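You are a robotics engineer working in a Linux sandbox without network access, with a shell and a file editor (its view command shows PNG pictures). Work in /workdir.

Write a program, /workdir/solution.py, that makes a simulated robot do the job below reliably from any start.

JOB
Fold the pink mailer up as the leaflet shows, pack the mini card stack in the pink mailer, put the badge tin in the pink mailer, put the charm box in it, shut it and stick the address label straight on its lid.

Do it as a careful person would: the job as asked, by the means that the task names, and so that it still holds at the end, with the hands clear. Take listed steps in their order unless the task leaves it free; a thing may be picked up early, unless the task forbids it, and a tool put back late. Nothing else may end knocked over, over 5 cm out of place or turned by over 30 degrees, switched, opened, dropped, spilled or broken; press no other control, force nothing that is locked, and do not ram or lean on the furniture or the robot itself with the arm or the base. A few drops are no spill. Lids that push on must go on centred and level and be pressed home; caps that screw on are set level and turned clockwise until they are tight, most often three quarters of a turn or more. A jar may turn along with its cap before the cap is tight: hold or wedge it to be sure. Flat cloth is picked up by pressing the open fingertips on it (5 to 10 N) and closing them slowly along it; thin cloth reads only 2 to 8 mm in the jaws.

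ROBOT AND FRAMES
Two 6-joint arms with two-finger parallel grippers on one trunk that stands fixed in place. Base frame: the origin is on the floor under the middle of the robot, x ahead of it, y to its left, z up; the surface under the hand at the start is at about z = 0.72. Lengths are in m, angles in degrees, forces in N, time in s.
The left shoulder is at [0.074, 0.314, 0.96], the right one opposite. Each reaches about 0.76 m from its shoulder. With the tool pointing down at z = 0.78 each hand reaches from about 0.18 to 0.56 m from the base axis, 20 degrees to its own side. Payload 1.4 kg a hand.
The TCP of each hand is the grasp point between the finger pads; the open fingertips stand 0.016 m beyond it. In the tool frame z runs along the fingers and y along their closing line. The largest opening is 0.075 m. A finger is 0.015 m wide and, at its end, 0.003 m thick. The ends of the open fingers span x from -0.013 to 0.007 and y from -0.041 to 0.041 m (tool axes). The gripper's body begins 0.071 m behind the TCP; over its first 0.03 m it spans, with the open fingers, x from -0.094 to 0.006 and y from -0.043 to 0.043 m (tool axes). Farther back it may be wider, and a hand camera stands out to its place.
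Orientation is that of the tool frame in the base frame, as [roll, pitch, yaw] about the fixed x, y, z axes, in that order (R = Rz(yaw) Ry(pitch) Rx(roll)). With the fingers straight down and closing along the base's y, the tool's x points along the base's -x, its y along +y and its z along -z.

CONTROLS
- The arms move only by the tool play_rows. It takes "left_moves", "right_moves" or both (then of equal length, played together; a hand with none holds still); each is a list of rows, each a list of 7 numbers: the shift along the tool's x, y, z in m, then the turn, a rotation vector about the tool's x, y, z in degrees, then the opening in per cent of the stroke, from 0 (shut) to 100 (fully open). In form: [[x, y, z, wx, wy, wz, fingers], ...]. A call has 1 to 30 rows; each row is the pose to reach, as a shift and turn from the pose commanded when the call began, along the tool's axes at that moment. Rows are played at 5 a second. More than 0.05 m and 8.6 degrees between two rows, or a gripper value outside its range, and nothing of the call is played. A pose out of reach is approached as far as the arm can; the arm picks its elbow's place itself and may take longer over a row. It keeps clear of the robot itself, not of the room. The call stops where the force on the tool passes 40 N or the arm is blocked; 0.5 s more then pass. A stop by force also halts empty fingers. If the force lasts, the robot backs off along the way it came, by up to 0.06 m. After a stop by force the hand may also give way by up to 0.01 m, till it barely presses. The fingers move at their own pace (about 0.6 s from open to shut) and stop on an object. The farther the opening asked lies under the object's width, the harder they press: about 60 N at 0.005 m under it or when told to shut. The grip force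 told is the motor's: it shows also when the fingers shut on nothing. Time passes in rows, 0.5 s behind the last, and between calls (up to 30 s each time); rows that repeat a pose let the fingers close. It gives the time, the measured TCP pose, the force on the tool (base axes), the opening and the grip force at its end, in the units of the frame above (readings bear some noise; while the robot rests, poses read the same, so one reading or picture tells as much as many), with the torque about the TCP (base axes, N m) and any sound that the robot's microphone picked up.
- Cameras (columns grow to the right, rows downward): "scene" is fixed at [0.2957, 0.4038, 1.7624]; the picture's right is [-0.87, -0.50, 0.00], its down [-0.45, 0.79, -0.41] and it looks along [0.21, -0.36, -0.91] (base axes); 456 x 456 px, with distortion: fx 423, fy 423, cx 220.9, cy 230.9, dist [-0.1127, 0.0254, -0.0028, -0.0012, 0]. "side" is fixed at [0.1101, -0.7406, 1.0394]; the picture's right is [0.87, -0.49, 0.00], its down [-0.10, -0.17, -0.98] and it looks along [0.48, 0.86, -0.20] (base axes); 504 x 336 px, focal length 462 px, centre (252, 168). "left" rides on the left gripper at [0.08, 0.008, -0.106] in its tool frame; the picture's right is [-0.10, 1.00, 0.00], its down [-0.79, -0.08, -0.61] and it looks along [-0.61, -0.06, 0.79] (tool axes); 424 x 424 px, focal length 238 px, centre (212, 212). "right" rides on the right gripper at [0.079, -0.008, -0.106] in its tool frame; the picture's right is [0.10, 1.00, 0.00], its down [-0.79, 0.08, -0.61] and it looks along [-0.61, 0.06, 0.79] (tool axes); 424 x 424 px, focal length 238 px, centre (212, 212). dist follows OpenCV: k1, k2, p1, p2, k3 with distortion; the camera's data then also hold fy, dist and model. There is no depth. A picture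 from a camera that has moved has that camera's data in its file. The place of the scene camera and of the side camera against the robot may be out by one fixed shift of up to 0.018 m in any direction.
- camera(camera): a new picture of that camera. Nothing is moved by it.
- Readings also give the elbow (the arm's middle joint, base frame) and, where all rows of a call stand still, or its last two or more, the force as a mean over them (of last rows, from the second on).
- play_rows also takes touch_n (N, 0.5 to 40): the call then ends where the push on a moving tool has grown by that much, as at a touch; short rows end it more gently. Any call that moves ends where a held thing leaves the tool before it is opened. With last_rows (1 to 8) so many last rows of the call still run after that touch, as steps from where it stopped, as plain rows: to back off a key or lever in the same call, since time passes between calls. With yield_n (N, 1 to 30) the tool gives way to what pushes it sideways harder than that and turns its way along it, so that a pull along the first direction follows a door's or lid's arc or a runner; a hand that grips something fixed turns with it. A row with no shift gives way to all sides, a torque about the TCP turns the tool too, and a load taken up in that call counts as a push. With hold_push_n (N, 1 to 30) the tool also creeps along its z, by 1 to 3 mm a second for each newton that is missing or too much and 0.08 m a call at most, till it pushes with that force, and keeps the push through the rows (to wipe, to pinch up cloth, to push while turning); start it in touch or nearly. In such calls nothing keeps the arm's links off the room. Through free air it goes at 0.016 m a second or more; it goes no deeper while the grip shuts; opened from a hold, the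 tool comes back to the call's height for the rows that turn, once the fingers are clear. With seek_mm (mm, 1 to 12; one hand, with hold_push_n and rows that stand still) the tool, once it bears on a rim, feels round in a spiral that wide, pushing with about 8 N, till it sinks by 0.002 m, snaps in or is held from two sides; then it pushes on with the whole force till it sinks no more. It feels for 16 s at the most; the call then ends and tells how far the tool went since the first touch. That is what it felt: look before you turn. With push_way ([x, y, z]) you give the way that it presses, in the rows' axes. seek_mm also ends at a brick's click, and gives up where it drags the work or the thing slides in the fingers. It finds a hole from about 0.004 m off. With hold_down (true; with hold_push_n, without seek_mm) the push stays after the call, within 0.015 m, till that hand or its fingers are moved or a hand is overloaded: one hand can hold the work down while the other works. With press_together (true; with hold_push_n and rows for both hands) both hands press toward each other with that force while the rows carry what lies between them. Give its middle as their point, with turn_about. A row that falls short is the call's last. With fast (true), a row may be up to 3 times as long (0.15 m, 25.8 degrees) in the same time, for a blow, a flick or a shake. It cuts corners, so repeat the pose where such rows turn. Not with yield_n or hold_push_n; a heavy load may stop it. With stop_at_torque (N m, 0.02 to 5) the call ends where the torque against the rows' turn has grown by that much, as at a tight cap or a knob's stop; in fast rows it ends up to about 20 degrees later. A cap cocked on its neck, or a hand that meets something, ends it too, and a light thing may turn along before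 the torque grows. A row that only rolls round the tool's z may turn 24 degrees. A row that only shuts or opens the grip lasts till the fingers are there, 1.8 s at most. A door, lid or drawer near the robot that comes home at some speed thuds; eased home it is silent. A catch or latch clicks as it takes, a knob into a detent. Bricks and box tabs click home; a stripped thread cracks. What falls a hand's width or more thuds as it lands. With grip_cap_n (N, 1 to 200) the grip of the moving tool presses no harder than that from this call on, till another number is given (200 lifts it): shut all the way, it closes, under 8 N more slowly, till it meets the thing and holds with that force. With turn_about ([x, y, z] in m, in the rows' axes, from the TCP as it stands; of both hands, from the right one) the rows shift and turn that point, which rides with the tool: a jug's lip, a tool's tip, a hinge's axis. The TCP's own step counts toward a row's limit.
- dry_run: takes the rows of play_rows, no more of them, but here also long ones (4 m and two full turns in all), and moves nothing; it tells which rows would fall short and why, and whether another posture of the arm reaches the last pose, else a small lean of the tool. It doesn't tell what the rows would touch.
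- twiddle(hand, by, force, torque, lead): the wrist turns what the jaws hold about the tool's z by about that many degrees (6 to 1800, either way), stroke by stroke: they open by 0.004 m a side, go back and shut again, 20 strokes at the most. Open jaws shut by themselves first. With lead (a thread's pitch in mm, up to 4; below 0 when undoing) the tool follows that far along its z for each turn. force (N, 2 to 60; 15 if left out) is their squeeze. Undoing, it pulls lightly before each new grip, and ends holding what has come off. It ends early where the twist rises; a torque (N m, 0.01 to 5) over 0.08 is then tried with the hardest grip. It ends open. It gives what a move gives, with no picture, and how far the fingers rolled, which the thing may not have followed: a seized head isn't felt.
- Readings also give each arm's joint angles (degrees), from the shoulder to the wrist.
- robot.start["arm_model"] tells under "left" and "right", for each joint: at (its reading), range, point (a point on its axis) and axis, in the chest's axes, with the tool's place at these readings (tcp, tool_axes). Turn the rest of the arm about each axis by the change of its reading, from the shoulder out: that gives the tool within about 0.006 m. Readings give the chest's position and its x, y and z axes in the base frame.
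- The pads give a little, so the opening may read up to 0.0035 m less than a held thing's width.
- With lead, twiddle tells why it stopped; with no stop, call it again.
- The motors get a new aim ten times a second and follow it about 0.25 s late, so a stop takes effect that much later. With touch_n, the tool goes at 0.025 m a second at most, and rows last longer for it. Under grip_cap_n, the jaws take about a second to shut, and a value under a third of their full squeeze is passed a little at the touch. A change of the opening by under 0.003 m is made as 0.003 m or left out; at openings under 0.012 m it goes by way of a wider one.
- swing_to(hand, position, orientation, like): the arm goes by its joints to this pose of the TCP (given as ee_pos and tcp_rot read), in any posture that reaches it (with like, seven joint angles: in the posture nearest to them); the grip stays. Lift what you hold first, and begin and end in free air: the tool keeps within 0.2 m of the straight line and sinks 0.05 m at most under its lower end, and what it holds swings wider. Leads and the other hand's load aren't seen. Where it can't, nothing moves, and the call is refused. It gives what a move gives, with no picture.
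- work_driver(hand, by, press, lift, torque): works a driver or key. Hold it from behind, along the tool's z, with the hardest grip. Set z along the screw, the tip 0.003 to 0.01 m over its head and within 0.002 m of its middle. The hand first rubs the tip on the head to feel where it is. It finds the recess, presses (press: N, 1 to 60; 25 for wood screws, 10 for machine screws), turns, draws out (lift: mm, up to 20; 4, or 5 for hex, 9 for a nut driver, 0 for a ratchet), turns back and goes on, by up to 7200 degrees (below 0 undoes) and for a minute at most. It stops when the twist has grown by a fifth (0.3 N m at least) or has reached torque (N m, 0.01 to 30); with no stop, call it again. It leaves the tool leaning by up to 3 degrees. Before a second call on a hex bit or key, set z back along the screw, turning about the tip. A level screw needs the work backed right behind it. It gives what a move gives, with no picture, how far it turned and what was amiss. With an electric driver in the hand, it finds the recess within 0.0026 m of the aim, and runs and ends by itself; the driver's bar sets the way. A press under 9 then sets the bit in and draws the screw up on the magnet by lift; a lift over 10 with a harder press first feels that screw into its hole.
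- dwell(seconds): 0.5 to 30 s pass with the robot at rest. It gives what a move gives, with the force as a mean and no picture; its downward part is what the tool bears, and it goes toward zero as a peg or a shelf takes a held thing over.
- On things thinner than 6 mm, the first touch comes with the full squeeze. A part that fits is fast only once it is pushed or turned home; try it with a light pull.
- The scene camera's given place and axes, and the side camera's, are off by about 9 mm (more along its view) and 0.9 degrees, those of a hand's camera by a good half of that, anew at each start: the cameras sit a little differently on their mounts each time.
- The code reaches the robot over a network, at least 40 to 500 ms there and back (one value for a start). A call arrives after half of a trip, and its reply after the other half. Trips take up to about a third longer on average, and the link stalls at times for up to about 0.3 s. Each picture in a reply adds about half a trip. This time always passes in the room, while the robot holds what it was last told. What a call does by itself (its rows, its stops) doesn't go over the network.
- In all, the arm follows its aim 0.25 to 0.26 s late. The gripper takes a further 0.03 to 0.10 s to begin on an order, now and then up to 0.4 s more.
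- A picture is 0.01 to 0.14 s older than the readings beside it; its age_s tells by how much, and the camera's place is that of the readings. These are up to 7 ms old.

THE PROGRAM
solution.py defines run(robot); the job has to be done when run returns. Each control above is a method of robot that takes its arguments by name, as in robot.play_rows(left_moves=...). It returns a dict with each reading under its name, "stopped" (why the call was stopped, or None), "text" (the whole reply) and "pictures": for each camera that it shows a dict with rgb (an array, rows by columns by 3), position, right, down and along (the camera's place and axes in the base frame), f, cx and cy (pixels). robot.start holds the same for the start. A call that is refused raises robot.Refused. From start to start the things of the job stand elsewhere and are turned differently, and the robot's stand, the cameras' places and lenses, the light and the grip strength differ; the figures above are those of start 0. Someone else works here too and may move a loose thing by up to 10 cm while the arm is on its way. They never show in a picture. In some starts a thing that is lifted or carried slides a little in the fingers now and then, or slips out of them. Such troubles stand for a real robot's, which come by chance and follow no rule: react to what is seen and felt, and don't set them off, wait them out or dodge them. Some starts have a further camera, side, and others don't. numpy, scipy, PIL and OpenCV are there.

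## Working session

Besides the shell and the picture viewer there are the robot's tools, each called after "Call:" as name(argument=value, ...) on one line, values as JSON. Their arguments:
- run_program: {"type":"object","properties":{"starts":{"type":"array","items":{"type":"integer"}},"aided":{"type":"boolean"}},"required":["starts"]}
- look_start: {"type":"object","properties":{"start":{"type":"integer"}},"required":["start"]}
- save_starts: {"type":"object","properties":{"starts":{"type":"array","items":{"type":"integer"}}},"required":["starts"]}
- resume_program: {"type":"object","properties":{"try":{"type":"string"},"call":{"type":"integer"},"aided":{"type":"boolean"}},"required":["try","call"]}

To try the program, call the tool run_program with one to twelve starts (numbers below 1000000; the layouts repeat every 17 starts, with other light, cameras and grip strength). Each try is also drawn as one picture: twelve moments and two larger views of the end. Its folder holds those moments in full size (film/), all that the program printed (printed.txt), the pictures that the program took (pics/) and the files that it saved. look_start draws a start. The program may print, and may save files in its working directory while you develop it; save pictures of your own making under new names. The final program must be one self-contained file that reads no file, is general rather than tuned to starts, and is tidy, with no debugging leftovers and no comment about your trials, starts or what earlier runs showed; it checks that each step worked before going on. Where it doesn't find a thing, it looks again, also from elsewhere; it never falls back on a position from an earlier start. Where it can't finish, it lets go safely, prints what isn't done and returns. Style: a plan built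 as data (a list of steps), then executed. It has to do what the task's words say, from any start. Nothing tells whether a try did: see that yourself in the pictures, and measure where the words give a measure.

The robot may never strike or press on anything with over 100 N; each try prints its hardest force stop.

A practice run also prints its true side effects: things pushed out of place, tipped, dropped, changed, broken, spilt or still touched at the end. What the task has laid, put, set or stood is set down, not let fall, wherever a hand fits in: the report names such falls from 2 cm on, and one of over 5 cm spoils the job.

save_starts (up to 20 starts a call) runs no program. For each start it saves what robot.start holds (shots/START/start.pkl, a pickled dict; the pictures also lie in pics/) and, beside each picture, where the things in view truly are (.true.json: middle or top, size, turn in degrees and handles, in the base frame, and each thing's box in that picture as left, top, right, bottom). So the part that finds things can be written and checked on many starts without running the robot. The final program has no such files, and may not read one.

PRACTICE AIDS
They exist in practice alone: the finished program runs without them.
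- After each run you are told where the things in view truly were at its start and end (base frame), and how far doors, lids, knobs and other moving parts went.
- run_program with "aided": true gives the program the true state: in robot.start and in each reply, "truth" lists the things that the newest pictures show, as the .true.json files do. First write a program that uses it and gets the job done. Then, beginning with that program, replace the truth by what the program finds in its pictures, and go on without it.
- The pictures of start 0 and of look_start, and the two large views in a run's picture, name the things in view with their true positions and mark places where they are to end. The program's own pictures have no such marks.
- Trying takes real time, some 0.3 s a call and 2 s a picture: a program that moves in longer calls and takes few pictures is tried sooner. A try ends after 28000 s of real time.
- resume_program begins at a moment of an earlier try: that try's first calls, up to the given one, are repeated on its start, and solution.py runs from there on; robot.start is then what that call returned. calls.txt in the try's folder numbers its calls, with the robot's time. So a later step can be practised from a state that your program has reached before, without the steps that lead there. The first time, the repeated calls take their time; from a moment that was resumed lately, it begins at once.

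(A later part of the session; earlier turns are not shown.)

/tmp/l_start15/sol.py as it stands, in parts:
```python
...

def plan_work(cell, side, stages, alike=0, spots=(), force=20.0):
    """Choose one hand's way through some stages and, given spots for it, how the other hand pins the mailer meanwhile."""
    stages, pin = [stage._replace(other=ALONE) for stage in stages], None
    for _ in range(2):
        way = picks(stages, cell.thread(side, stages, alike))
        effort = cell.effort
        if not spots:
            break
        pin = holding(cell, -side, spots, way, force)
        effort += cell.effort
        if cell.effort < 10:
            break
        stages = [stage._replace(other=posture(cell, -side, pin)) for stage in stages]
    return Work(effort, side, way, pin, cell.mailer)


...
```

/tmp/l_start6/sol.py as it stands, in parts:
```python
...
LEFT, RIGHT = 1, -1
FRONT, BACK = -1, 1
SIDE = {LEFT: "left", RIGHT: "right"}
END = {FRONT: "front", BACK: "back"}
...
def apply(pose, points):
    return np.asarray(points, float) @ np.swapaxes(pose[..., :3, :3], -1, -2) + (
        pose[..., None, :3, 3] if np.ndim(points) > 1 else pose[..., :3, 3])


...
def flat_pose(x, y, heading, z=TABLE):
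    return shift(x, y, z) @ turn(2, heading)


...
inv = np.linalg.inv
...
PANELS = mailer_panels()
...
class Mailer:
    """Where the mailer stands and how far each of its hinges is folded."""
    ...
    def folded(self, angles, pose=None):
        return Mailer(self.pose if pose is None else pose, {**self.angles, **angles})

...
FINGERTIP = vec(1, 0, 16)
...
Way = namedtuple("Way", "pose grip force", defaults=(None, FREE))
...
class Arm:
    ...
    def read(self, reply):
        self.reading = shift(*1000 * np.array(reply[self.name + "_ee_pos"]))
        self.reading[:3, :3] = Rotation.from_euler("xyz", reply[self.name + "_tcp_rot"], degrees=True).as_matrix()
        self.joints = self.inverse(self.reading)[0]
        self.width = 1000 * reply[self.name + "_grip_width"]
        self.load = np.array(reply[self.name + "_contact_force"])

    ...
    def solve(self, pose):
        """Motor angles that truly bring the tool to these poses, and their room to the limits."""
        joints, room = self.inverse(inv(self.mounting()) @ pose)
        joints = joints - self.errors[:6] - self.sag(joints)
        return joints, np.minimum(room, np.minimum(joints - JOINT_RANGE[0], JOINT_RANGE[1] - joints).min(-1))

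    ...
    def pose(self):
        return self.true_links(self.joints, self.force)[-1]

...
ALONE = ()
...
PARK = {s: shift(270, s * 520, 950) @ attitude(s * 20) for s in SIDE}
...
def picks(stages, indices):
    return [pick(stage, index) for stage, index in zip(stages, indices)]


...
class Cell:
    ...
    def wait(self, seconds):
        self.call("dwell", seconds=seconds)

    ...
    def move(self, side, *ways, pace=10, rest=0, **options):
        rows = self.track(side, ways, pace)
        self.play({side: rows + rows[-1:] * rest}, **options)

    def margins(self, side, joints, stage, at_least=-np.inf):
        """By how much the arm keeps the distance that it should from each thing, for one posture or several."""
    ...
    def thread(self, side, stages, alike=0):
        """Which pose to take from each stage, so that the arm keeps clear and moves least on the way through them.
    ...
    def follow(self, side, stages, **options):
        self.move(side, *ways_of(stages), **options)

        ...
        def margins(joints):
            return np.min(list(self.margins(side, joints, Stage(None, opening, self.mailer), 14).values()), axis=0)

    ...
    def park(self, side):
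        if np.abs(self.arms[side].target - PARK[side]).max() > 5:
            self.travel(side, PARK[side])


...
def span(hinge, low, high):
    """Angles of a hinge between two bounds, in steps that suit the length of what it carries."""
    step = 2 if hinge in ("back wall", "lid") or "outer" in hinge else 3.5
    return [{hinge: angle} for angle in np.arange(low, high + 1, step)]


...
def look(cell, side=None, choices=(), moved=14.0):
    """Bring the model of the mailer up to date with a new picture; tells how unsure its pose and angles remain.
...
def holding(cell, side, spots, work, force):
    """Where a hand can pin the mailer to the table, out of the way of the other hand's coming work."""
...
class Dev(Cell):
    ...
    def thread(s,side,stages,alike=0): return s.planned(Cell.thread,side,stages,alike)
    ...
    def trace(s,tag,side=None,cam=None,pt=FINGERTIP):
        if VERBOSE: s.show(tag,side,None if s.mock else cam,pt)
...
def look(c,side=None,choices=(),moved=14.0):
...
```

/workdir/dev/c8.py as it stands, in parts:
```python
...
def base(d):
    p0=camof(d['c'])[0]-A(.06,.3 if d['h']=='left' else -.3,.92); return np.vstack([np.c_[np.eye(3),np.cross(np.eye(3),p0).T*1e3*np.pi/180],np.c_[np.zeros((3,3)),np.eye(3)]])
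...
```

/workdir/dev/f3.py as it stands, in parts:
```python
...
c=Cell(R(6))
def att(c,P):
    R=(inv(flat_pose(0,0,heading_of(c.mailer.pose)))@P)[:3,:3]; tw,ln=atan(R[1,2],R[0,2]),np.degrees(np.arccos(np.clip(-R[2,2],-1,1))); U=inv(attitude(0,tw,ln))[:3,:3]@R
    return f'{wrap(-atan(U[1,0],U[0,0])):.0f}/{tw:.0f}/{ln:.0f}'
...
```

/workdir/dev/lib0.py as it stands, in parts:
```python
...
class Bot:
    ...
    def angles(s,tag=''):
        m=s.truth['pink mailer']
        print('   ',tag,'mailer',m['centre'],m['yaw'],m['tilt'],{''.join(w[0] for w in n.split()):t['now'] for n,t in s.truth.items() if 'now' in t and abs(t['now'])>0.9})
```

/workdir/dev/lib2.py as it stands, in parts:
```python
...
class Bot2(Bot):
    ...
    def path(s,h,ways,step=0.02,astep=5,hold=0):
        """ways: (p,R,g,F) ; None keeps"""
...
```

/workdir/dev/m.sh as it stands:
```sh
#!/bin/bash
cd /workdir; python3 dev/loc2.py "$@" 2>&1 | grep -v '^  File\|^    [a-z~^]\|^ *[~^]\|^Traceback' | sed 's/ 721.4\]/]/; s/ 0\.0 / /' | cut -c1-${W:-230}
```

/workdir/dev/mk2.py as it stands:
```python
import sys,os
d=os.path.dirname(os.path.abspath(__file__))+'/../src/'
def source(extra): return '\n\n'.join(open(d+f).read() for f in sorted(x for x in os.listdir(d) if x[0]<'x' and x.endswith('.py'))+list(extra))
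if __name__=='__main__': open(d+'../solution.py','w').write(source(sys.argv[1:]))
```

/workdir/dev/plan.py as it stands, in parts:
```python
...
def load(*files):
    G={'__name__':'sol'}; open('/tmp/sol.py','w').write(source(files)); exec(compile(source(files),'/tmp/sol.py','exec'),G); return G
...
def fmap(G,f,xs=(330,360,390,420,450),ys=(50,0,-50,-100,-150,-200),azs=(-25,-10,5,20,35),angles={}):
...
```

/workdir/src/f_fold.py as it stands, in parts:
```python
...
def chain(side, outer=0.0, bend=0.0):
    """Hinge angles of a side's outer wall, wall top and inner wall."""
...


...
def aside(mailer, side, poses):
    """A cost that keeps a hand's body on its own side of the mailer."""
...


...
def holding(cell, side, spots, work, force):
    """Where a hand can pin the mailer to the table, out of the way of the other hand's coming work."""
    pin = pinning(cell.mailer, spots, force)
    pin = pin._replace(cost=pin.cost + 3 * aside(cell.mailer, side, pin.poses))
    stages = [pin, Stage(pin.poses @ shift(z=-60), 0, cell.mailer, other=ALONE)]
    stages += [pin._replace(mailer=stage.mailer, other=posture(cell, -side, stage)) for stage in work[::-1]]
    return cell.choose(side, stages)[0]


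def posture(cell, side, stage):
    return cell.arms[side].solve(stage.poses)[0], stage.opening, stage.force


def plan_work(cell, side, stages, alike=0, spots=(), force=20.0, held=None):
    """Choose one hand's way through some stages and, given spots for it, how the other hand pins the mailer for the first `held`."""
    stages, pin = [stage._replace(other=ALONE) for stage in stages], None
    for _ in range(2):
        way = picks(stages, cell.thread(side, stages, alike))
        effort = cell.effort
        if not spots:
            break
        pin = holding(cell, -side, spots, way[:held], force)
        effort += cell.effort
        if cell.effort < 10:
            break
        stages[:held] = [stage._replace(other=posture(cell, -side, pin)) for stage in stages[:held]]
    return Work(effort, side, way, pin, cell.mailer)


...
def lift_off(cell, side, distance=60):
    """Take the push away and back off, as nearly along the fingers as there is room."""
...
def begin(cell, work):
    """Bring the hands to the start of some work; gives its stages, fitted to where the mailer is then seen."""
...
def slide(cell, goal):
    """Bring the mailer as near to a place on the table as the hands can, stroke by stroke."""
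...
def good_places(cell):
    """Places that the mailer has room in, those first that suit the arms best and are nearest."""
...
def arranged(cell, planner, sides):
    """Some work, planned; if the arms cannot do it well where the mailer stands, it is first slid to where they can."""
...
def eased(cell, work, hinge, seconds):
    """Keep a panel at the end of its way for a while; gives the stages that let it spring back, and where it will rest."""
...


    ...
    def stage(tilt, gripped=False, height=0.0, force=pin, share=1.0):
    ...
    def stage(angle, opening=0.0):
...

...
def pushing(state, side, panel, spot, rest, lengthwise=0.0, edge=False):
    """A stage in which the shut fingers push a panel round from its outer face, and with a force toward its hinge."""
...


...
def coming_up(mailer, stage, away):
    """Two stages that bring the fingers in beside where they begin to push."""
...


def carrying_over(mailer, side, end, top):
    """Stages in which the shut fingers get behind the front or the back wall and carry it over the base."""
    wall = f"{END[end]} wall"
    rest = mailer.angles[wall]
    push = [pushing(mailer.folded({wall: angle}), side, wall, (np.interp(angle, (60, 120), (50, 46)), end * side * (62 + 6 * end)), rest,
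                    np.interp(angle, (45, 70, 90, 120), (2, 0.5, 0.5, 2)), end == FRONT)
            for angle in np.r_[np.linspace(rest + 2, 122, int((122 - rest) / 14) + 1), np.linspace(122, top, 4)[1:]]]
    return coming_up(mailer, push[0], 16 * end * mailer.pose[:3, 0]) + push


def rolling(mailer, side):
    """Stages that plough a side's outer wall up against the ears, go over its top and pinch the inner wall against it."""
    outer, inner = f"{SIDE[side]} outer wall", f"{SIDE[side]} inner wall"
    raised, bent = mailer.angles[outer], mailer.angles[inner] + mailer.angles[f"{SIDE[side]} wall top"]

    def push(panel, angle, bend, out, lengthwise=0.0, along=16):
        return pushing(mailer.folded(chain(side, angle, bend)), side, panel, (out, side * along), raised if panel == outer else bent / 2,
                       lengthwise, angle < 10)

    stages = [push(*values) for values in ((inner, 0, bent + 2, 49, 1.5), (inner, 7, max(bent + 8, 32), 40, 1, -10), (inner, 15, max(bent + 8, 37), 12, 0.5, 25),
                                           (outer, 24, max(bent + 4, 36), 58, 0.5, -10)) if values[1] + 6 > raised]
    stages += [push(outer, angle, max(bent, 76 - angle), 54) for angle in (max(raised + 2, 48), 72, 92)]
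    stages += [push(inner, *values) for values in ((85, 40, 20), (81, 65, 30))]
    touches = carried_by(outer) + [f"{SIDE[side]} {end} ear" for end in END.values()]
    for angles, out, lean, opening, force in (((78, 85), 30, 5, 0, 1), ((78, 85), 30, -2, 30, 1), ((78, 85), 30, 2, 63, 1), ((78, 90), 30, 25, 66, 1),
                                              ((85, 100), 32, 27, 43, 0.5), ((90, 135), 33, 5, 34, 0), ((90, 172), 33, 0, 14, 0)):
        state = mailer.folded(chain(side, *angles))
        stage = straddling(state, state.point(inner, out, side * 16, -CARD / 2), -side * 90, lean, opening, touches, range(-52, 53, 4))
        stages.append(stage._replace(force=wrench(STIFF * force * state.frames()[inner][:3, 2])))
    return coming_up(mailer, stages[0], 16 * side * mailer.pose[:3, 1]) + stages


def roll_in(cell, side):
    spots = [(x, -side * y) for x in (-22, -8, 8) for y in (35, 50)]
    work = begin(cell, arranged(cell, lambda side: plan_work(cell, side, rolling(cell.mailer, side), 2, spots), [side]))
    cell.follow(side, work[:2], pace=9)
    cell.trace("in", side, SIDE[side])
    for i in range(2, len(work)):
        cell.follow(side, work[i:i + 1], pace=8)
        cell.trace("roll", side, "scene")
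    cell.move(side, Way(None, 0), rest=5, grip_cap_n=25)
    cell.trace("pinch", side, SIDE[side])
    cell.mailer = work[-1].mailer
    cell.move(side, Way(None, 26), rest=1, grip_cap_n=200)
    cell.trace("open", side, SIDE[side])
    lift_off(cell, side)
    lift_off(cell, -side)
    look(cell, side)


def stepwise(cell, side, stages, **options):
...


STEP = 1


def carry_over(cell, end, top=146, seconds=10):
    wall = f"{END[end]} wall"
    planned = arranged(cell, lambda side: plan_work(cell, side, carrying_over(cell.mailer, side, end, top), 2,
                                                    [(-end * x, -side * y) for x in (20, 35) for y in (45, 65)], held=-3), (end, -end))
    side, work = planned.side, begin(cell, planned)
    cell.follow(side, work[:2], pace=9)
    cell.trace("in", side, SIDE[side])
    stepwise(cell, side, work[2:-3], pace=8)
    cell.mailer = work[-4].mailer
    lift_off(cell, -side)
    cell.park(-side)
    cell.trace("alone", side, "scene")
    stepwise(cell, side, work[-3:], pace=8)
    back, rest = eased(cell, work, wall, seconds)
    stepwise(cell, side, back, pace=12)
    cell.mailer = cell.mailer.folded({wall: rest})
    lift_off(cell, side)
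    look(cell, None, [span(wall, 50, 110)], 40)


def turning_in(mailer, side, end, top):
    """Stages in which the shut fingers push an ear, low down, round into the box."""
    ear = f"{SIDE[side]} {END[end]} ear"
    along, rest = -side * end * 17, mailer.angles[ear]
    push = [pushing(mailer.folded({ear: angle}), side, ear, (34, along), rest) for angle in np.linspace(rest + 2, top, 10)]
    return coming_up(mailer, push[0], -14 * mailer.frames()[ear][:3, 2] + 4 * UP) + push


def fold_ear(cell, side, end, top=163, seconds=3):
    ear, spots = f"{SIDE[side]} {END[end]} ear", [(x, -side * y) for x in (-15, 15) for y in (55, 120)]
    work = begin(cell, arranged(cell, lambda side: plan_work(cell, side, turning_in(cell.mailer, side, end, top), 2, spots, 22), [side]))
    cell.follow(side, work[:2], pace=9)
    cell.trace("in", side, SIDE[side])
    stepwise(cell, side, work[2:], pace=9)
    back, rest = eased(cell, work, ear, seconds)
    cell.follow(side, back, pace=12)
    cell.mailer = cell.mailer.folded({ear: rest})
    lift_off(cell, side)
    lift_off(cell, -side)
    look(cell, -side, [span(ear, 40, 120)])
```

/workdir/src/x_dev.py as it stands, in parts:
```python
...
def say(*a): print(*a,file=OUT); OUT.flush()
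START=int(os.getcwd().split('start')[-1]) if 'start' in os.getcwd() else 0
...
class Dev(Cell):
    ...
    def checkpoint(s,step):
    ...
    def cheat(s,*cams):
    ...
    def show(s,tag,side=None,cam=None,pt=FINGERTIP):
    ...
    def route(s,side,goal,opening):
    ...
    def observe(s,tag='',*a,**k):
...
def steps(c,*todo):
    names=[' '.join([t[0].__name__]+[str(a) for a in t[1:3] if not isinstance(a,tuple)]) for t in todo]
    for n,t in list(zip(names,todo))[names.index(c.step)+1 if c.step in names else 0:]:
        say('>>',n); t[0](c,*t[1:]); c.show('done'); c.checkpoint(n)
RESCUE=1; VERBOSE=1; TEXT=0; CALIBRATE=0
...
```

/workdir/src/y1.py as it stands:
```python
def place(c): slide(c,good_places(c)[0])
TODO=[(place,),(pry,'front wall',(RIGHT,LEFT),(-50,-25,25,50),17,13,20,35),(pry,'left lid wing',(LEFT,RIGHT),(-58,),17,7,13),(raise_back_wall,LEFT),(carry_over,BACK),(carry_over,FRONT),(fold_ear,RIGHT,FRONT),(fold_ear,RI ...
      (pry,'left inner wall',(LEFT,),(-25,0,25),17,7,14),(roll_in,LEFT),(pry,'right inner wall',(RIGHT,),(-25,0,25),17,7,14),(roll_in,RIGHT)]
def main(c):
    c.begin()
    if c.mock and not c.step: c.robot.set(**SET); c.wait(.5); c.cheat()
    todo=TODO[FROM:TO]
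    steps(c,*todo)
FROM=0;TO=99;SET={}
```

View /workdir/v/a.png

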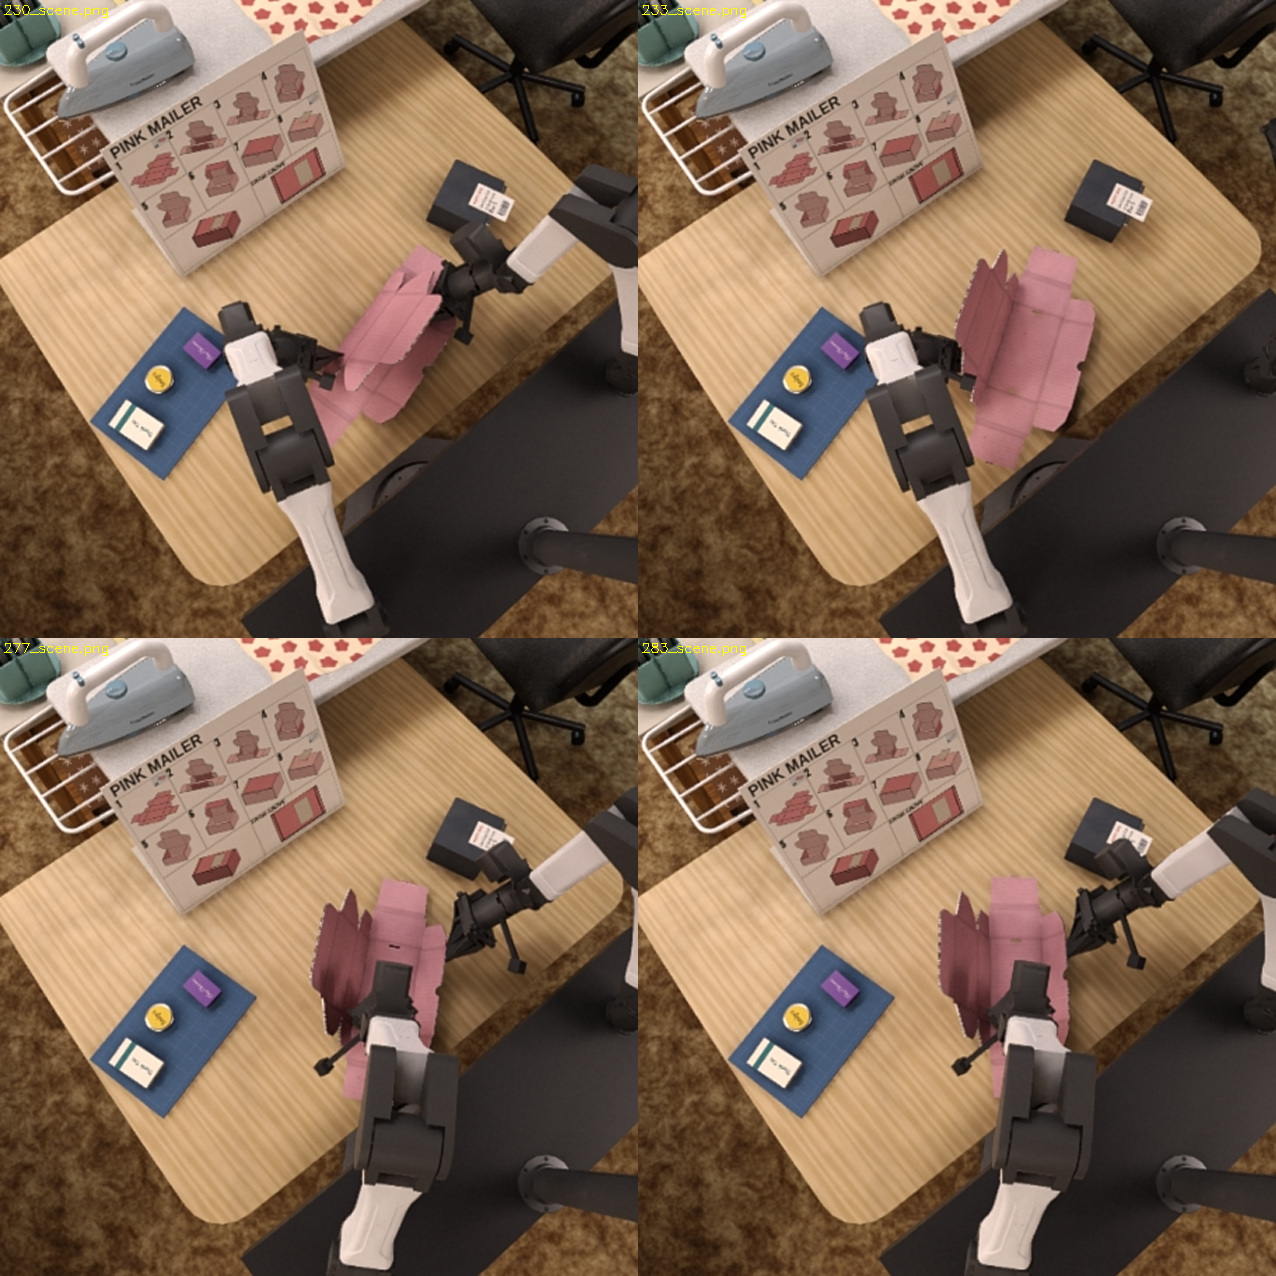

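```bash
cd /workdir && python3 - <<'E'
s=open('src/f_fold.py').read()
a=s.index('def carrying_over('); b=s.index('def rolling(')
s=s[:a]+'''def carrying_over(mailer, side, end, top):
    """Stages in which the shut fingers get behind the front or the back wall and carry it over the base.

    Toward the end the lid may lean on the hand that holds the base.
    """
    wall = f"{END[end]} wall"
    rest, push = mailer.angles[wall], []
    for angle in np.linspace(rest + 2, top, int((top - rest) / 13) + 1):
        state = mailer.folded({wall: angle, "lid": mailer.angles["lid"] - max(angle - 122, 0) * (end == BACK)})
        spot = np.interp(angle, (60, 120), (50, 48)), -side * 38 if end == FRONT else side * 66
        push.append(pushing(state, side, wall, spot, rest, np.interp(angle, (45, 70), (1.5, 0)), end == FRONT))
    return coming_up(mailer, push[0], 16 * end * mailer.pose[:3, 0]) + push


'''+s[b:]
a=s.index('def carry_over('); b=s.index('def turning_in(')
s=s[:a]+'''def carry_over(cell, end, top=146, seconds=10):
    wall = f"{END[end]} wall"
    planned = arranged(cell, lambda side: plan_work(cell, side, carrying_over(cell.mailer, side, end, top), 2,
                                                    [(-end * x, -side * y) for x in (14, 24, 32) for y in (20, 42)]), (end, -end))
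    side, work = planned.side, begin(cell, planned)
    cell.follow(side, work[:2], pace=9)
    cell.trace("in", side)
    stepwise(cell, side, work[2:], pace=8)
    back, rest = eased(cell, work, wall, seconds)
    cell.trace("held", side, "scene")
    cell.follow(side, back, pace=12)
    cell.mailer = cell.mailer.folded({wall: rest})
    lift_off(cell, side)
    lift_off(cell, -side)
    look(cell, None, [span(wall, 50, 110)])


'''+s[b:]
s=s.replace('''    pin = pin._replace(cost=pin.cost + 3 * aside(cell.mailer, side, pin.poses))
''','''    off_centre = apply(inv(cell.mailer.pose) @ pin.poses, FINGERTIP)[:, :2] / (16, 28)
    pin = pin._replace(cost=pin.cost + 3 * aside(cell.mailer, side, pin.poses) + (off_centre ** 2).sum(1))
''')
s=s.replace('''spots=(), force=20.0, held=None):
    """Choose one hand's way through some stages and, given spots for it, how the other hand pins the mailer for the first `held`."""''','''spots=(), force=20.0):
    """Choose one hand's way through some stages and, given spots for it, how the other hand pins the mailer meanwhile."""''')
s=s.replace("way[:held]","way").replace('''        stages[:held] = [stage._replace(other=posture(cell, -side, pin)) for stage in stages[:held]]''','''        stages = [stage._replace(other=posture(cell, -side, pin)) for stage in stages]''')
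s=s.replace("if cell.effort < 10:","if cell.effort < 16:")
s=s.replace('''[(x, -side * y) for x in (-15, 15) for y in (55, 120)]''','''[(x, -side * y) for x in (-16, 0, 16) for y in (15, 42)]''')
s=s.replace('''[(x, -side * y) for x in (-22, -8, 8) for y in (35, 50)]''','''[(x, -side * y) for x in (-20, -6, 8) for y in (28, 45)]''')
open('src/f_fold.py','w').write(s)
E
cat dev/plan.py | cut -c1-260; grep -n "front wall\|-side \* 38" src/f_fold.py | head -3
```

```text
"""planner-only harness: G, cell = setup(layout)"""
import sys,os,pickle,time; sys.path.insert(0,os.path.dirname(__file__))
import numpy as np
from mk2 import source
def load(*files):
    G={'__name__':'sol'}; open('/tmp/sol.py','w').write(source(files)); exec(compile(source(files),'/tmp/sol.py','exec'),G); return G
class R:
    def __init__(s,l): s.start=pickle.load(open(f'/workdir/shots/{l}/start.pkl','rb'))
def fmap(G,f,xs=(330,360,390,420,450),ys=(50,0,-50,-100,-150,-200),azs=(-25,-10,5,20,35),angles={}):
    c=G['Cell'](R(6)); print('      '+' | '.join(f'az {a:<{3*len(ys)-4}}' for a in azs)); print('      '+' | '.join(' '.join('%2d'%(abs(y)//10) for y in ys) for a in azs))
    for x in xs:
        o=[]
        for az in azs:
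            row=[]
            for y in ys:
                c.mailer=G['Mailer'](G['flat_pose'](x,y,az),angles)
                try: row.append('%2d'%min(99,f(c)))
                except G['Trouble']: row.append(' .')
            o.append(' '.join(row))
        print(f'x {x} '+' | '.join(o))
def room(c,side,stages): return min(c.arms[side].solve(s.poses)[1] for s in stages)
200:    """Stages in which the fingers take the standing front wall and carry the mailer by it."""
206:        poses = shift(z=lift) @ gripping(state.frames()["front wall"], out, along, tilt, flip)
207:        stages.append(Stage(poses, opening, state, ("front wall",), (tilt / 45) ** 2 + (along / 40) ** 2 / 3))
```

```bash
cd /workdir && cat > dev/m1.py <<'E'
import sys; sys.path.insert(0,'/workdir/dev')
from plan import *
G=load(); globals().update({k:v for k,v in G.items() if not k.startswith('__')})
A=lambda **a:{ {''.join(w[0] for w in n.split()):n for n in PANELS}[k]:v for k,v in a.items()}
ears=dict(lfe=85,lbe=85,rfe=85,rbe=85); L=dict(low=90,lwt=90,liw=90)
jobs={'bw':(lambda c:plan_work(c,LEFT,carrying_over(c.mailer,LEFT,BACK,146),2,[(-x,-y) for x in (14,24,32) for y in (20,42)]).effort,A(fw=22,bw=66,llw=10)),
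'fw':(lambda c:plan_work(c,RIGHT,carrying_over(c.mailer,RIGHT,FRONT,146),2,[(x,y) for x in (14,24,32) for y in (20,42)]).effort,A(fw=22,bw=80,llw=10)),
'rl':(lambda c:plan_work(c,LEFT,rolling(c.mailer,LEFT),2,[(x,-y) for x in (-20,-6,8) for y in (28,45)]).effort,A(fw=80,bw=80,llw=10,liw=22,**ears)),
'rr':(lambda c:plan_work(c,RIGHT,rolling(c.mailer,RIGHT),2,[(x,y) for x in (-20,-6,8) for y in (28,45)]).effort,A(fw=80,bw=80,llw=10,riw=22,**ears,**L))}
for k in sys.argv[1:]:
    print(k); fmap(G,jobs[k][0],(340,370,400,430),(10,-40,-90),(-10,5,20),jobs[k][1])
E
export OMP_NUM_THREADS=1 OPENBLAS_NUM_THREADS=1; (python3 dev/m1.py bw rl > /tmp/a.txt 2>&1 &) ; sleep 2; python3 dev/m1.py fw rr > /tmp/b.txt 2>&1; sleep 8; cat /tmp/a.txt /tmp/b.txt
```

```text
bw
      az -10   | az 5     | az 20   
       1  4  9 |  1  4  9 |  1  4  9
x 340  .  .  . |  .  .  . |  .  .  .
x 370  .  .  . |  . 80  . |  .  .  .
x 400  .  .  . | 75 74  . |  .  .  .
x 430  .  .  . | 75 74  . |  .  .  .
rl
      az -10   | az 5     | az 20   
       1  4  9 |  1  4  9 |  1  4  9
x 340 50 50 50 | 73 73 76 | 99 99 99
x 370 47 46 47 | 60 59 61 | 99 99 99
x 400 46 44 45 | 51 55 58 | 79 84 87
x 430 45 43 43 | 48 51 54 | 72 74 84
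fw
      az -10   | az 5     | az 20   
       1  4  9 |  1  4  9 |  1  4  9
x 340  .  .  . |  .  .  . |  .  .  .
x 370  .  .  . |  .  .  . | 52 46 46
x 400  .  .  . |  . 43 43 | 41 41 40
x 430  . 73  . | 44 41 42 | 39 39 39
rr
      az -10   | az 5     | az 20   
       1  4  9 |  1  4  9 |  1  4  9
x 340 99 99 98 | 74 74 75 | 69 74 71
x 370 92 89 78 | 71 72 64 | 67 66 70
x 400 81 80 76 | 69 70 60 | 60 64 78
x 430 68 62 51 | 73 51 64 | 60 68 75
```

```bash
cd /workdir && cat dev/f3.py | cut -c1-250; cat > dev/t1.py <<'E'
from f3 import *
A=lambda **a:{ {''.join(w[0] for w in n.split()):n for n in PANELS}[k]:v for k,v in a.items()}
for pose in ((400,-40,5),(370,-40,20)):
  c.mailer=Mailer(flat_pose(*pose),A(fw=22,bw=66,llw=10))
  for top in (134,146):
    st=[s._replace(other=ALONE) for s in carrying_over(c.mailer,LEFT,BACK,top)]
    try:
        way=picks(st,c.thread(LEFT,st,2)); print(pose,top,'push',round(c.effort),att(way[2].poses),att(way[-1].poses))
        pin=holding(c,RIGHT,[(-x,-y) for x in (14,24,32,40) for y in (20,42,60)],way,20); print(' hold',round(c.effort),apply(inv(c.mailer.pose)@pin.poses,FINGERTIP).round(),att(pin.poses),{k:round(float(v)) for k,v in c.margins(RIGHT,c.arms[RIGHT].solve(pin.poses)[0],pin._replace(mailer=way[-1].mailer)).items()})
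    except Trouble as e: print(pose,top,e)
E
cd dev && python3 t1.py
```

```text
from plan import *
G=load('x_dev.py'); globals().update({k:v for k,v in G.items() if k!='__name__'})
c=Cell(R(6))
def att(c,P):
    R=(inv(flat_pose(0,0,heading_of(c.mailer.pose)))@P)[:3,:3]; tw,ln=atan(R[1,2],R[0,2]),np.degrees(np.arccos(np.clip(-R[2,2],-1,1))); U=inv(attitude(0,tw,ln))[:3,:3]@R
    return f'{wrap(-atan(U[1,0],U[0,0])):.0f}/{tw:.0f}/{ln:.0f}'
def why(c,side,stages,n=3):
    for j,st in enumerate(stages):
        st=st._replace(other=ALONE) if st.other is None else st
        q,room=c.arms[side].solve(st.poses); k=(room>1)&np.isfinite(st.cost)
        if not k.any(): print('    ',j,'unreachable',room.max().round(1)); continue
        M=c.margins(side,q[k],pick(st,k)); w=np.min(list(M.values()),0); cost=c.rate(side,st)[1]
        i=w.argmax(); print('    ',j,'reach',k.sum(),'free',(w>-12).sum(),{n:round(v[i]) for n,v in M.items() if v[i]<0},[(att(c,st.poses[b]),round(cost[b])) for b in np.argsort(cost)[:n] if np.isfinite(cost[b])])Traceback (most recent call last):
  File "/workdir/dev/t1.py", line 8, in <module>
    way=picks(st,c.thread(LEFT,st,2)); print(pose,top,'push',round(c.effort),att(way[2].poses),att(way[-1].poses))
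                                                                             ~~~^^^^^^^^^^^^^^
TypeError: att() missing 1 required positional argument: 'P'
```

```bash
cd /workdir/dev && sed -i 's/att(way/att(c,way/g; s/att(pin/att(c,pin/' t1.py && cat >> t1.py <<'E'
c.mailer=Mailer(flat_pose(400,-40,5),A(fw=22,bw=66,llw=10)); why(c,LEFT,[s._replace(other=ALONE) for s in carrying_over(c.mailer,LEFT,BACK,146)][2:],2)
E
python3 t1.py | cut -c1-220
```

```text
(400, -40, 5) 134 push 39 20/-98/60 20/-100/48
 hold 15 [-40. -60.   5.] -80/22/36 {'table': 9, 'beam': 25, 'mailer': -1}
(400, -40, 5) 146 push 40 20/-98/60 20/-100/48
 hold 30 [-32. -60.   6.] 100/40/48 {'table': 9, 'beam': -2, 'mailer': -8}
(370, -40, 20) 134 push 5 0/-115/60 0/-115/60
 hold 15 [-40. -60.   5.] -80/22/36 {'table': 9, 'beam': 12, 'mailer': -1}
(370, -40, 20) 146 push 7 0/-115/60 -20/-115/60
 hold 22 [-40. -60.   6.] -100/22/36 {'table': 7, 'beam': 26, 'mailer': -5}
     0 reach 136 free 4 {'mailer': -4} [('0/-105/70', 5), ('40/-120/48', 17)]
     1 reach 217 free 27 {} [('40/-120/48', 1), ('0/-105/70', 2)]
     2 reach 296 free 62 {} [('40/-120/48', 1), ('0/-115/60', 1)]
     3 reach 392 free 111 {} [('80/-120/48', 0), ('60/-120/48', 0)]
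     4 reach 463 free 170 {} [('60/-100/48', 0), ('60/-120/48', 0)]
     5 reach 559 free 194 {} [('40/-100/48', 0), ('40/-120/48', 0)]
     6 reach 626 free 212 {} [('40/-100/48', 0), ('20/-100/48', 0)]
```

```bash
cd /workdir && python3 - <<'E'
s=open('src/f_fold.py').read()
s=s.replace("spot = np.interp(angle, (60, 120), (50, 48)), -side * 38 if end == FRONT else side * 66","spot = np.interp(angle, (60, 120), (50, 48)), -side * np.interp(angle, (45, 90), (60, 40)) if end == FRONT else side * 66")
s=s.replace("[(-end * x, -side * y) for x in (14, 24, 32) for y in (20, 42)]), (end, -end))","[(-end * x, -side * y) for x, y in ((12, 20), (12, 42), (24, 25), (24, 48), (33, 52), (40, 60))]), (end, -end))")
s=s.replace('''    cell.move(side, Way(None, 0), rest=5, grip_cap_n=25)
    cell.trace("pinch", side, SIDE[side])
''','''    for squeeze in (8, 25, 60):
        cell.move(side, Way(None, 0), rest=5, grip_cap_n=squeeze)
        cell.trace("pinch", side, SIDE[side]); cell.trace("pinch", side, "scene")
        if cell.sounds: break
    cell.sounds = []
''')
s=s.replace('''    lift_off(cell, side)
    lift_off(cell, -side)
    look(cell, side)
''','''    lift_off(cell, side)
    lift_off(cell, -side)
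    cell.park(side); cell.park(-side)
    look(cell, None, [[chain(side, outer, bend) for outer in range(20, 80, 5) for bend in range(20, 121, 10)]])
''')
s=s.replace("STEP = 1","STEP = 0")
open('src/f_fold.py','w').write(s)
s=open('src/x_dev.py').read()
s=s.replace('''        say('>>',n); t[0](c,*t[1:]); c.show('done'); c.checkpoint(n)''','''        for attempt in range(2):
            say('>>',n)
            try: t[0](c,*t[1:]); break
            except Trouble as e:
                say('   TROUBLE',e)
                if attempt: raise
                for k in SIDE: c.move(k,Way(None,max(c.arms[k].grip,20)),rest=1,grip_cap_n=200); lift_off(c,k)
                c.observe('recovered')
                for k in SIDE: c.park(k)
                c.observe('recovered')
        c.show('done'); c.checkpoint(n)''')
open('src/x_dev.py','w').write(s)
open('src/y1.py','w').write('''def place(c): slide(c,good_places(c)[0])
def todo(kind):
    top,secs=((126,10),(135,12),(150,15))[kind]
    return [(place,),(pry,'front wall',(RIGHT,LEFT),(-50,-25,25,50),17,13,20,35),(pry,'left lid wing',(LEFT,RIGHT),(-58,),17,7,13),(raise_back_wall,LEFT,126,12)]+[(carry_over,BACK,top,secs)]*(kind>0)+[(carry_over,FRONT,top,secs),(fold_ear,RIGHT,FRONT),(fold_ear,RIGHT,BACK),(fold_ear,LEFT,FRONT),(fold_ear,LEFT,BACK),
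      (pry,'left inner wall',(LEFT,),(-25,0,25),17,7,14),(roll_in,LEFT),(pry,'right inner wall',(RIGHT,),(-25,0,25),17,7,14),(roll_in,RIGHT)]
def main(c):
    c.begin()
    if c.mock and not c.step: c.robot.set(**SET); c.wait(.5); c.cheat()
    steps(c,*todo({6:2,15:1,10:0,4:2,11:1,12:0,8:2}.get(START%17,2))[FROM:TO])
FROM=0;TO=99;SET={}
''')
E
export OMP_NUM_THREADS=1
(W=170 dev/m.sh 6 x_dev.py y1.py film=30 "G={'FROM':4,'TO':14,'SET':dict(fw=22,bw=64,llw=10),'VERBOSE':0}" "pose=(.393,-.044,10)" mu_table=.45 mu_finger=.45 2>&1 | grep -v "NO WAY\|level\|>>" | head -24 > /tmp/a.txt &) ; W=170 dev/m.sh 10 x_dev.py y1.py film=30 "G={'FROM':4,'TO':14,'SET':dict(fw=22,bw=64,llw=10),'VERBOSE':0}" "pose=(.393,-.044,10)" mu_table=.45 mu_finger=.9 2>&1 | grep -v "NO WAY\|level\|>>" | head -24; sleep 10; cat /tmp/a.txt
```

```text
   [sim #2] row 8 {'left': [-5.6, -3.2, -1.2, 0.9, -1.0, -0.2], 'right': [35.4, 26.7, 11.3, -1.7, 4.1, -0.0]} {('table', 'right_inner_wall'): np.float64(76.3), ('left_out
   STOP #2 force on right []
sol.Trouble: a move ended early (force on right)

near {'d': 0.1, 'who': ('left_cap1', 'beam'), 'call': 1} hits [('rcap7', 'left_inner_wall'), ('rf-1_1', 'left_front_ear'), ('rf1_1', 'left_back_ear'), ('rf1_1', 'left_inn
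```

```bash
cd /workdir && cat /tmp/a.txt; sleep 20; echo; cat /tmp/a.txt | wc -l; W=170 dev/m.sh 4 x_dev.py y1.py film=30 "G={'FROM':4,'TO':14,'SET':dict(fw=22,bw=64,llw=10),'VERBOSE':0}" "pose=(.393,-.044,10)" mu_table=.45 mu_finger=.9 2>&1 | grep -v "NO WAY\|level\|>>" | head -24; cat /tmp/a.txt
```

```text
0
#12 t44 done | [393.2 -43.7] 10.2 fw=21 bw=82 lbe=-0.5 llw=10 rbe=-0.5
#22 t91 done | [393.3 -43.2] 10.3 fw=84 bw=81 lfe=-12 llw=10 rfe=-11
#32 t120 done | [393.3 -43.1] 10.3 fw=83 bw=81 lfe=-13 llw=10 rfe=86
#42 t150 done | [393.3 -43.1] 10.3 fw=84 bw=82 lfe=-13 llw=10 rfe=85 rbe=85
#52 t185 done | [393.3 -43.1] 10.3 fw=83 bw=82 lfe=86 llw=10 rfe=85 rbe=84
#62 t214 done | [393.4 -43.1] 10.3 fw=84 bw=81 lfe=85 lbe=86 llw=10 rfe=85 rbe=84
#84 t247 done | [393.1 -52.1] 11.9 fw=84 bw=81 lfe=85 lbe=85 liw=23 llw=10 rfe=85 rbe=84
   SOUND #106 a click
#111 t303 done | [393.2 -52.1] 11.9 fw=84 bw=84 l=-0.5 lfe=89 lbe=89 low=90 lwt=86 liw=90 llw=10 rfe=85 rbe=84
#132 t332 done | [383.4 -38.7] 6.8 fw=84 bw=84 lfe=89 lbe=89 low=89 lwt=88 liw=90 llw=10 rfe=85 rbe=84 riw=24
   SOUND #154 a click
#159 t387 done | [384.8 -38. ] 7.7 fw=84 bw=84 lfe=89 lbe=89 low=89 lwt=89 liw=90 llw=10 rfe=90 rbe=90 row=90 rwt=87 riw=90
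near {'d': 0.006, 'who': ('right_cap7', 'beam'), 'call': 17} hits [('lrail', 'left_lid_wing'), ('rf-1_1', 'right_front_ear'), ('rf1_1', 'right_inner_wall'), ('rrail', 'li
#12 t45 done | [392.8 -43.9] 10.2 fw=22 bw=82 lbe=-0.5 llw=10 rbe=-0.5
#22 t93 done | [393.1 -43.8] 10.3 fw=84 bw=81 lfe=-12 llw=10 rfe=-11
#32 t123 done | [393.1 -43.8] 10.3 fw=83 bw=81 lfe=-12 llw=10 rfe=86
#42 t158 done | [393.2 -43.8] 10.3 fw=84 bw=81 lfe=-12 llw=10 rfe=85 rbe=88
#52 t190 done | [393.2 -43.8] 10.3 fw=83 bw=81 lfe=84 llw=10 rfe=85 rbe=87
#62 t220 done | [393.2 -43.8] 10.3 fw=84 bw=81 l=-0.5 lfe=84 lbe=84 llw=10 rfe=85 rbe=87
#84 t252 done | [393.7 -49.4] 10.9 fw=84 bw=81 lfe=84 lbe=83 liw=24 llw=10 rfe=85 rbe=87
   SOUND #106 a click
#111 t307 done | [393.8 -49.4] 11.0 fw=84 bw=84 l=-0.5 lfe=89 lbe=89 low=89 lwt=88 liw=90 llw=10 rfe=85 rbe=87
#132 t336 done | [392.8 -44.9] 9.9 fw=84 bw=84 lfe=89 lbe=89 low=89 lwt=87 liw=90 llw=10 rfe=85 rbe=87 riw=24
   slide 34 [  7.8 -14.9   9.9]
   slide 3 [ 1.6 -0.2  0.7]
   SOUND #156 a click
#161 t404 done | [386.9 -30.1] 0.8 fw=84 bw=84 lfe=89 lbe=89 low=89 lwt=89 liw=90 llw=10 rfe=90 rbe=90 row=90 rwt=88 riw=90
near {'d': 0.006, 'who': ('right_cap7', 'beam'), 'call': 17} hits [('rf-1_1', 'right_front_ear'), ('rf1_1', 'right_inner_wall'), ('rrail', 'right_inner_wall'), ('rrail', 
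```

```bash
cd /workdir && ls -d runs/*start10 ; python3 - <<'E'
import pickle,numpy as np
for l in range(17):
    s=pickle.load(open(f'shots/{l}/start.pkl','rb')); print(l,s['left_joint angles'],s['right_joint angles'],s['right_ee_pos'])
E
```

```text
runs/037_start10
0 [-44.2, 23.7, 0.0, 85.7, 70.1, 90.7, -44.0] [43.3, 15.5, 0.0, 81.8, 83.1, 89.6, 42.9] [0.2626, -0.0669, 1.003]
1 [-31.3, 5.7, 0.0, 93.4, 80.8, 90.6, -31.2] [28.6, 11.5, 0.0, 87.0, 81.3, 89.6, 28.4] [0.3003, -0.1439, 1.0018]
2 [-20.4, 6.3, 0.0, 99.1, 74.4, 90.7, -20.3] [3.6, 8.1, 0.0, 94.9, 77.7, 89.5, 3.5] [0.3219, -0.2797, 0.9848]
3 [35.5, 23.8, 0.0, 85.2, 70.5, 90.3, 35.5] [22.9, 2.3, 0.0, 92.0, 85.4, 89.7, 22.8] [0.2737, -0.1904, 1.0246]
4 [-40.3, 3.9, 0.0, 99.9, 75.9, 90.6, -40.2] [33.3, 19.3, 0.0, 82.5, 77.9, 89.5, 33.0] [0.3166, -0.1016, 0.9774]
5 [-30.4, 25.0, 0.0, 83.5, 70.7, 90.7, -30.1] [27.8, 10.3, 0.0, 88.2, 81.1, 89.6, 27.9] [0.2986, -0.1495, 1.0025]
6 [-44.0, 4.1, 0.0, 93.8, 81.4, 90.7, -43.9] [45.4, 19.7, 0.0, 79.2, 80.7, 90.3, 45.3] [0.2706, -0.0429, 0.9892]
7 [42.6, 14.2, 0.0, 88.3, 77.3, 90.5, 42.6] [17.7, 16.0, 0.0, 96.0, 67.7, 89.6, 17.7] [0.3431, -0.1946, 0.9372]
8 [-24.9, 5.7, 0.0, 95.0, 79.3, 90.3, -24.8] [17.6, 15.7, 0.0, 96.4, 67.5, 89.6, 17.5] [0.342, -0.1957, 0.9367]
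9 [-27.8, 6.1, 0.0, 95.4, 78.3, 90.8, -27.6] [15.3, 11.9, 0.0, 93.9, 73.7, 89.6, 15.2] [0.3323, -0.2122, 0.9685]
10 [-45.7, 3.8, 0.0, 99.6, 76.2, 90.5, -45.5] [46.4, 21.9, 0.0, 88.3, 70.4, 90.3, 46.0] [0.2694, -0.0354, 0.9369]
11 [22.9, 23.4, 0.0, 85.8, 70.4, 90.3, 22.7] [28.0, 10.4, 0.0, 87.3, 82.0, 89.6, 27.8] [0.2975, -0.1492, 1.0056]
12 [-46.2, 23.6, 0.0, 85.6, 70.2, 90.7, -46.0] [45.7, 20.0, 0.0, 84.0, 75.6, 90.3, 45.4] [0.2709, -0.0403, 0.9666]
13 [-22.5, 6.2, 0.0, 93.3, 80.5, 90.4, -22.4] [3.7, 14.5, 0.0, 97.8, 67.1, 89.5, 3.6] [0.3529, -0.2769, 0.9373]
14 [25.2, 5.8, 0.0, 97.6, 77.5, 89.6, 25.2] [-21.7, 6.0, 0.0, 96.6, 77.6, 90.6, -21.4] [0.2931, -0.4118, 0.9878]
15 [12.2, 8.3, 0.0, 87.1, 84.5, 90.4, 12.2] [-23.4, 25.5, 0.0, 83.0, 70.9, 90.6, -23.2] [0.371, -0.4556, 0.9372]
16 [-24.1, 25.4, 0.0, 83.6, 70.4, 90.6, -23.9] [9.8, 5.4, 0.0, 108.8, 65.6, 89.7, 9.8] [0.3051, -0.249, 0.9365]
```

```bash
cd /workdir && cat > src/y2.py <<'E'
def main(c):
    c.cheat(); a=c.arms[RIGHT]; say(a.aim,a.joints,c.robot.start['right_joint angles']); c.park(LEFT); say(a.aim,a.joints)
    say(np.array(c.route(RIGHT,a.solve(PARK[RIGHT])[0],75))); c.park(RIGHT); say(a.joints)
E
dev/m.sh 10 x_dev.py y2.py "pose=(.393,-.044,10)" mu_table=.45 mu_finger=.9 | cut -c1-200; sed -n '/def __init__(s,layout/,/def step/p' dev/sim.py | tail -22 | cut -c1-260
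```

```text
[46.4 21.9 88.2 70.5 90.3 46. ] [46.4 21.9 88.2 70.5 90.3 46. ] [46.4, 21.9, 0.0, 88.3, 70.4, 90.3, 46.0]
[46.4 21.9 88.2 70.5 90.3 46. ] [46.6 21.8 88.6 70.9 89.8 45.6]
[[ 46.4  21.9  88.2  70.5  90.3  46. ]
 [-43.1  16.   93.1  70.9  90.  -23.1]]
   [sim #2] row 8 {'left': [-5.6, -3.2, -1.2, 0.9, -1.0, -0.2], 'right': [35.4, 26.7, 11.3, -1.7, 4.1, -0.0]} {('table', 'right_inner_wall'): np.float64(76.3), ('left_outer_wall', 'right_f1_1'): np.fl
   STOP #2 force on right []
sol.Trouble: a move ended early (force on right)

near {'d': 0.1, 'who': ('left_cap1', 'beam'), 'call': 1} hits [('rcap7', 'left_inner_wall'), ('rf-1_1', 'left_front_ear'), ('rf1_1', 'left_back_ear'), ('rf1_1', 'left_inner_wall'), ('rf1_1', 'left_out
        for n in PAN: M.body_invweight0[M.body(n.replace(' ','_')).id]*=STIFF
        s.hn=[n for n in PAN if n!='base']; s.hq=np.array([M.joint(n.replace(' ','_')).qposadr[0] for n in s.hn]); s.rest=np.zeros(len(s.hn))
        s.qa={h:np.array([M.joint(f'{h}{i}').qposadr[0] for i in range(6)]) for h in H}
        s.off={h:s.rng.normal(size=6)*err*A(.3,.4,.6,1.2,1.2,1.5) for h in H}
        s.aim={h:s.ch[h].at.copy() for h in H}; s.flt={h:s.aim[h].copy() for h in H}; s.cmd={h:s.ch[h].fk(s.aim[h]) for h in H}; s.g={h:100. for h in H}; s.gf=dict(s.g); s.cap={h:60 for h in H}
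        for h in H:
            D.qpos[s.qa[h]]=np.radians(s.off[h])
            for sg in(1,-1): D.joint(f'{h}_f{sg}').qpos=.0375
        s.latched=set(); s.hits={}; s.n=0; s.film=[]; s.filming=0; s.near={}; s.verbose=True; s.polys=None
        s.cams={c:{k:v for k,v in S['pictures'][c].items() if k!='rgb'} for c in('scene','side') if c in S['pictures']}
        s.step(0.1); s.start=s.reply(); s.start['arm_model']=S['arm_model']; s.start['pictures']={h:s.cam(h,False) for h in H}; s.render=True
    # state
    def snap(s): return pickle.dumps(({k:getattr(s,k) for k in('rest','aim','flt','cmd','g','gf','cap','latched','n')},s.d.qpos.copy(),s.d.qvel.copy(),s.d.time))
    def load(s,b):
        k,q,v,t=pickle.loads(b); s.__dict__.update(k); s.d.qpos[:]=q; s.d.qvel[:]=v; s.d.time=t; s.m.qpos_spring[s.hq]=np.radians(s.rest); mj.mj_forward(s.m,s.d); s.step(.02); s.start=s.reply(); s.start['arm_model']=s.S0['arm_model']
    def set(s,**a):
        for n,v in a.items():
            i=[''.join(w[0] for w in x.split()) for x in s.hn].index(n); s.rest[i]=v; s.d.qpos[s.hq[i]]=np.radians(v)
        s.m.qpos_spring[s.hq]=np.radians(s.rest); mj.mj_forward(s.m,s.d)
    def q(s,h): return np.degrees(s.d.qpos[s.qa[h]])+s.ch[h].at-s.off[h]
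    def ang(s): return dict(zip(s.hn,np.degrees(s.d.qpos[s.hq])))
    def step(s,t):
```

```bash
cd /workdir && python3 dev/mk2.py x_dev.py y1.py
```

```text
(no output)
```

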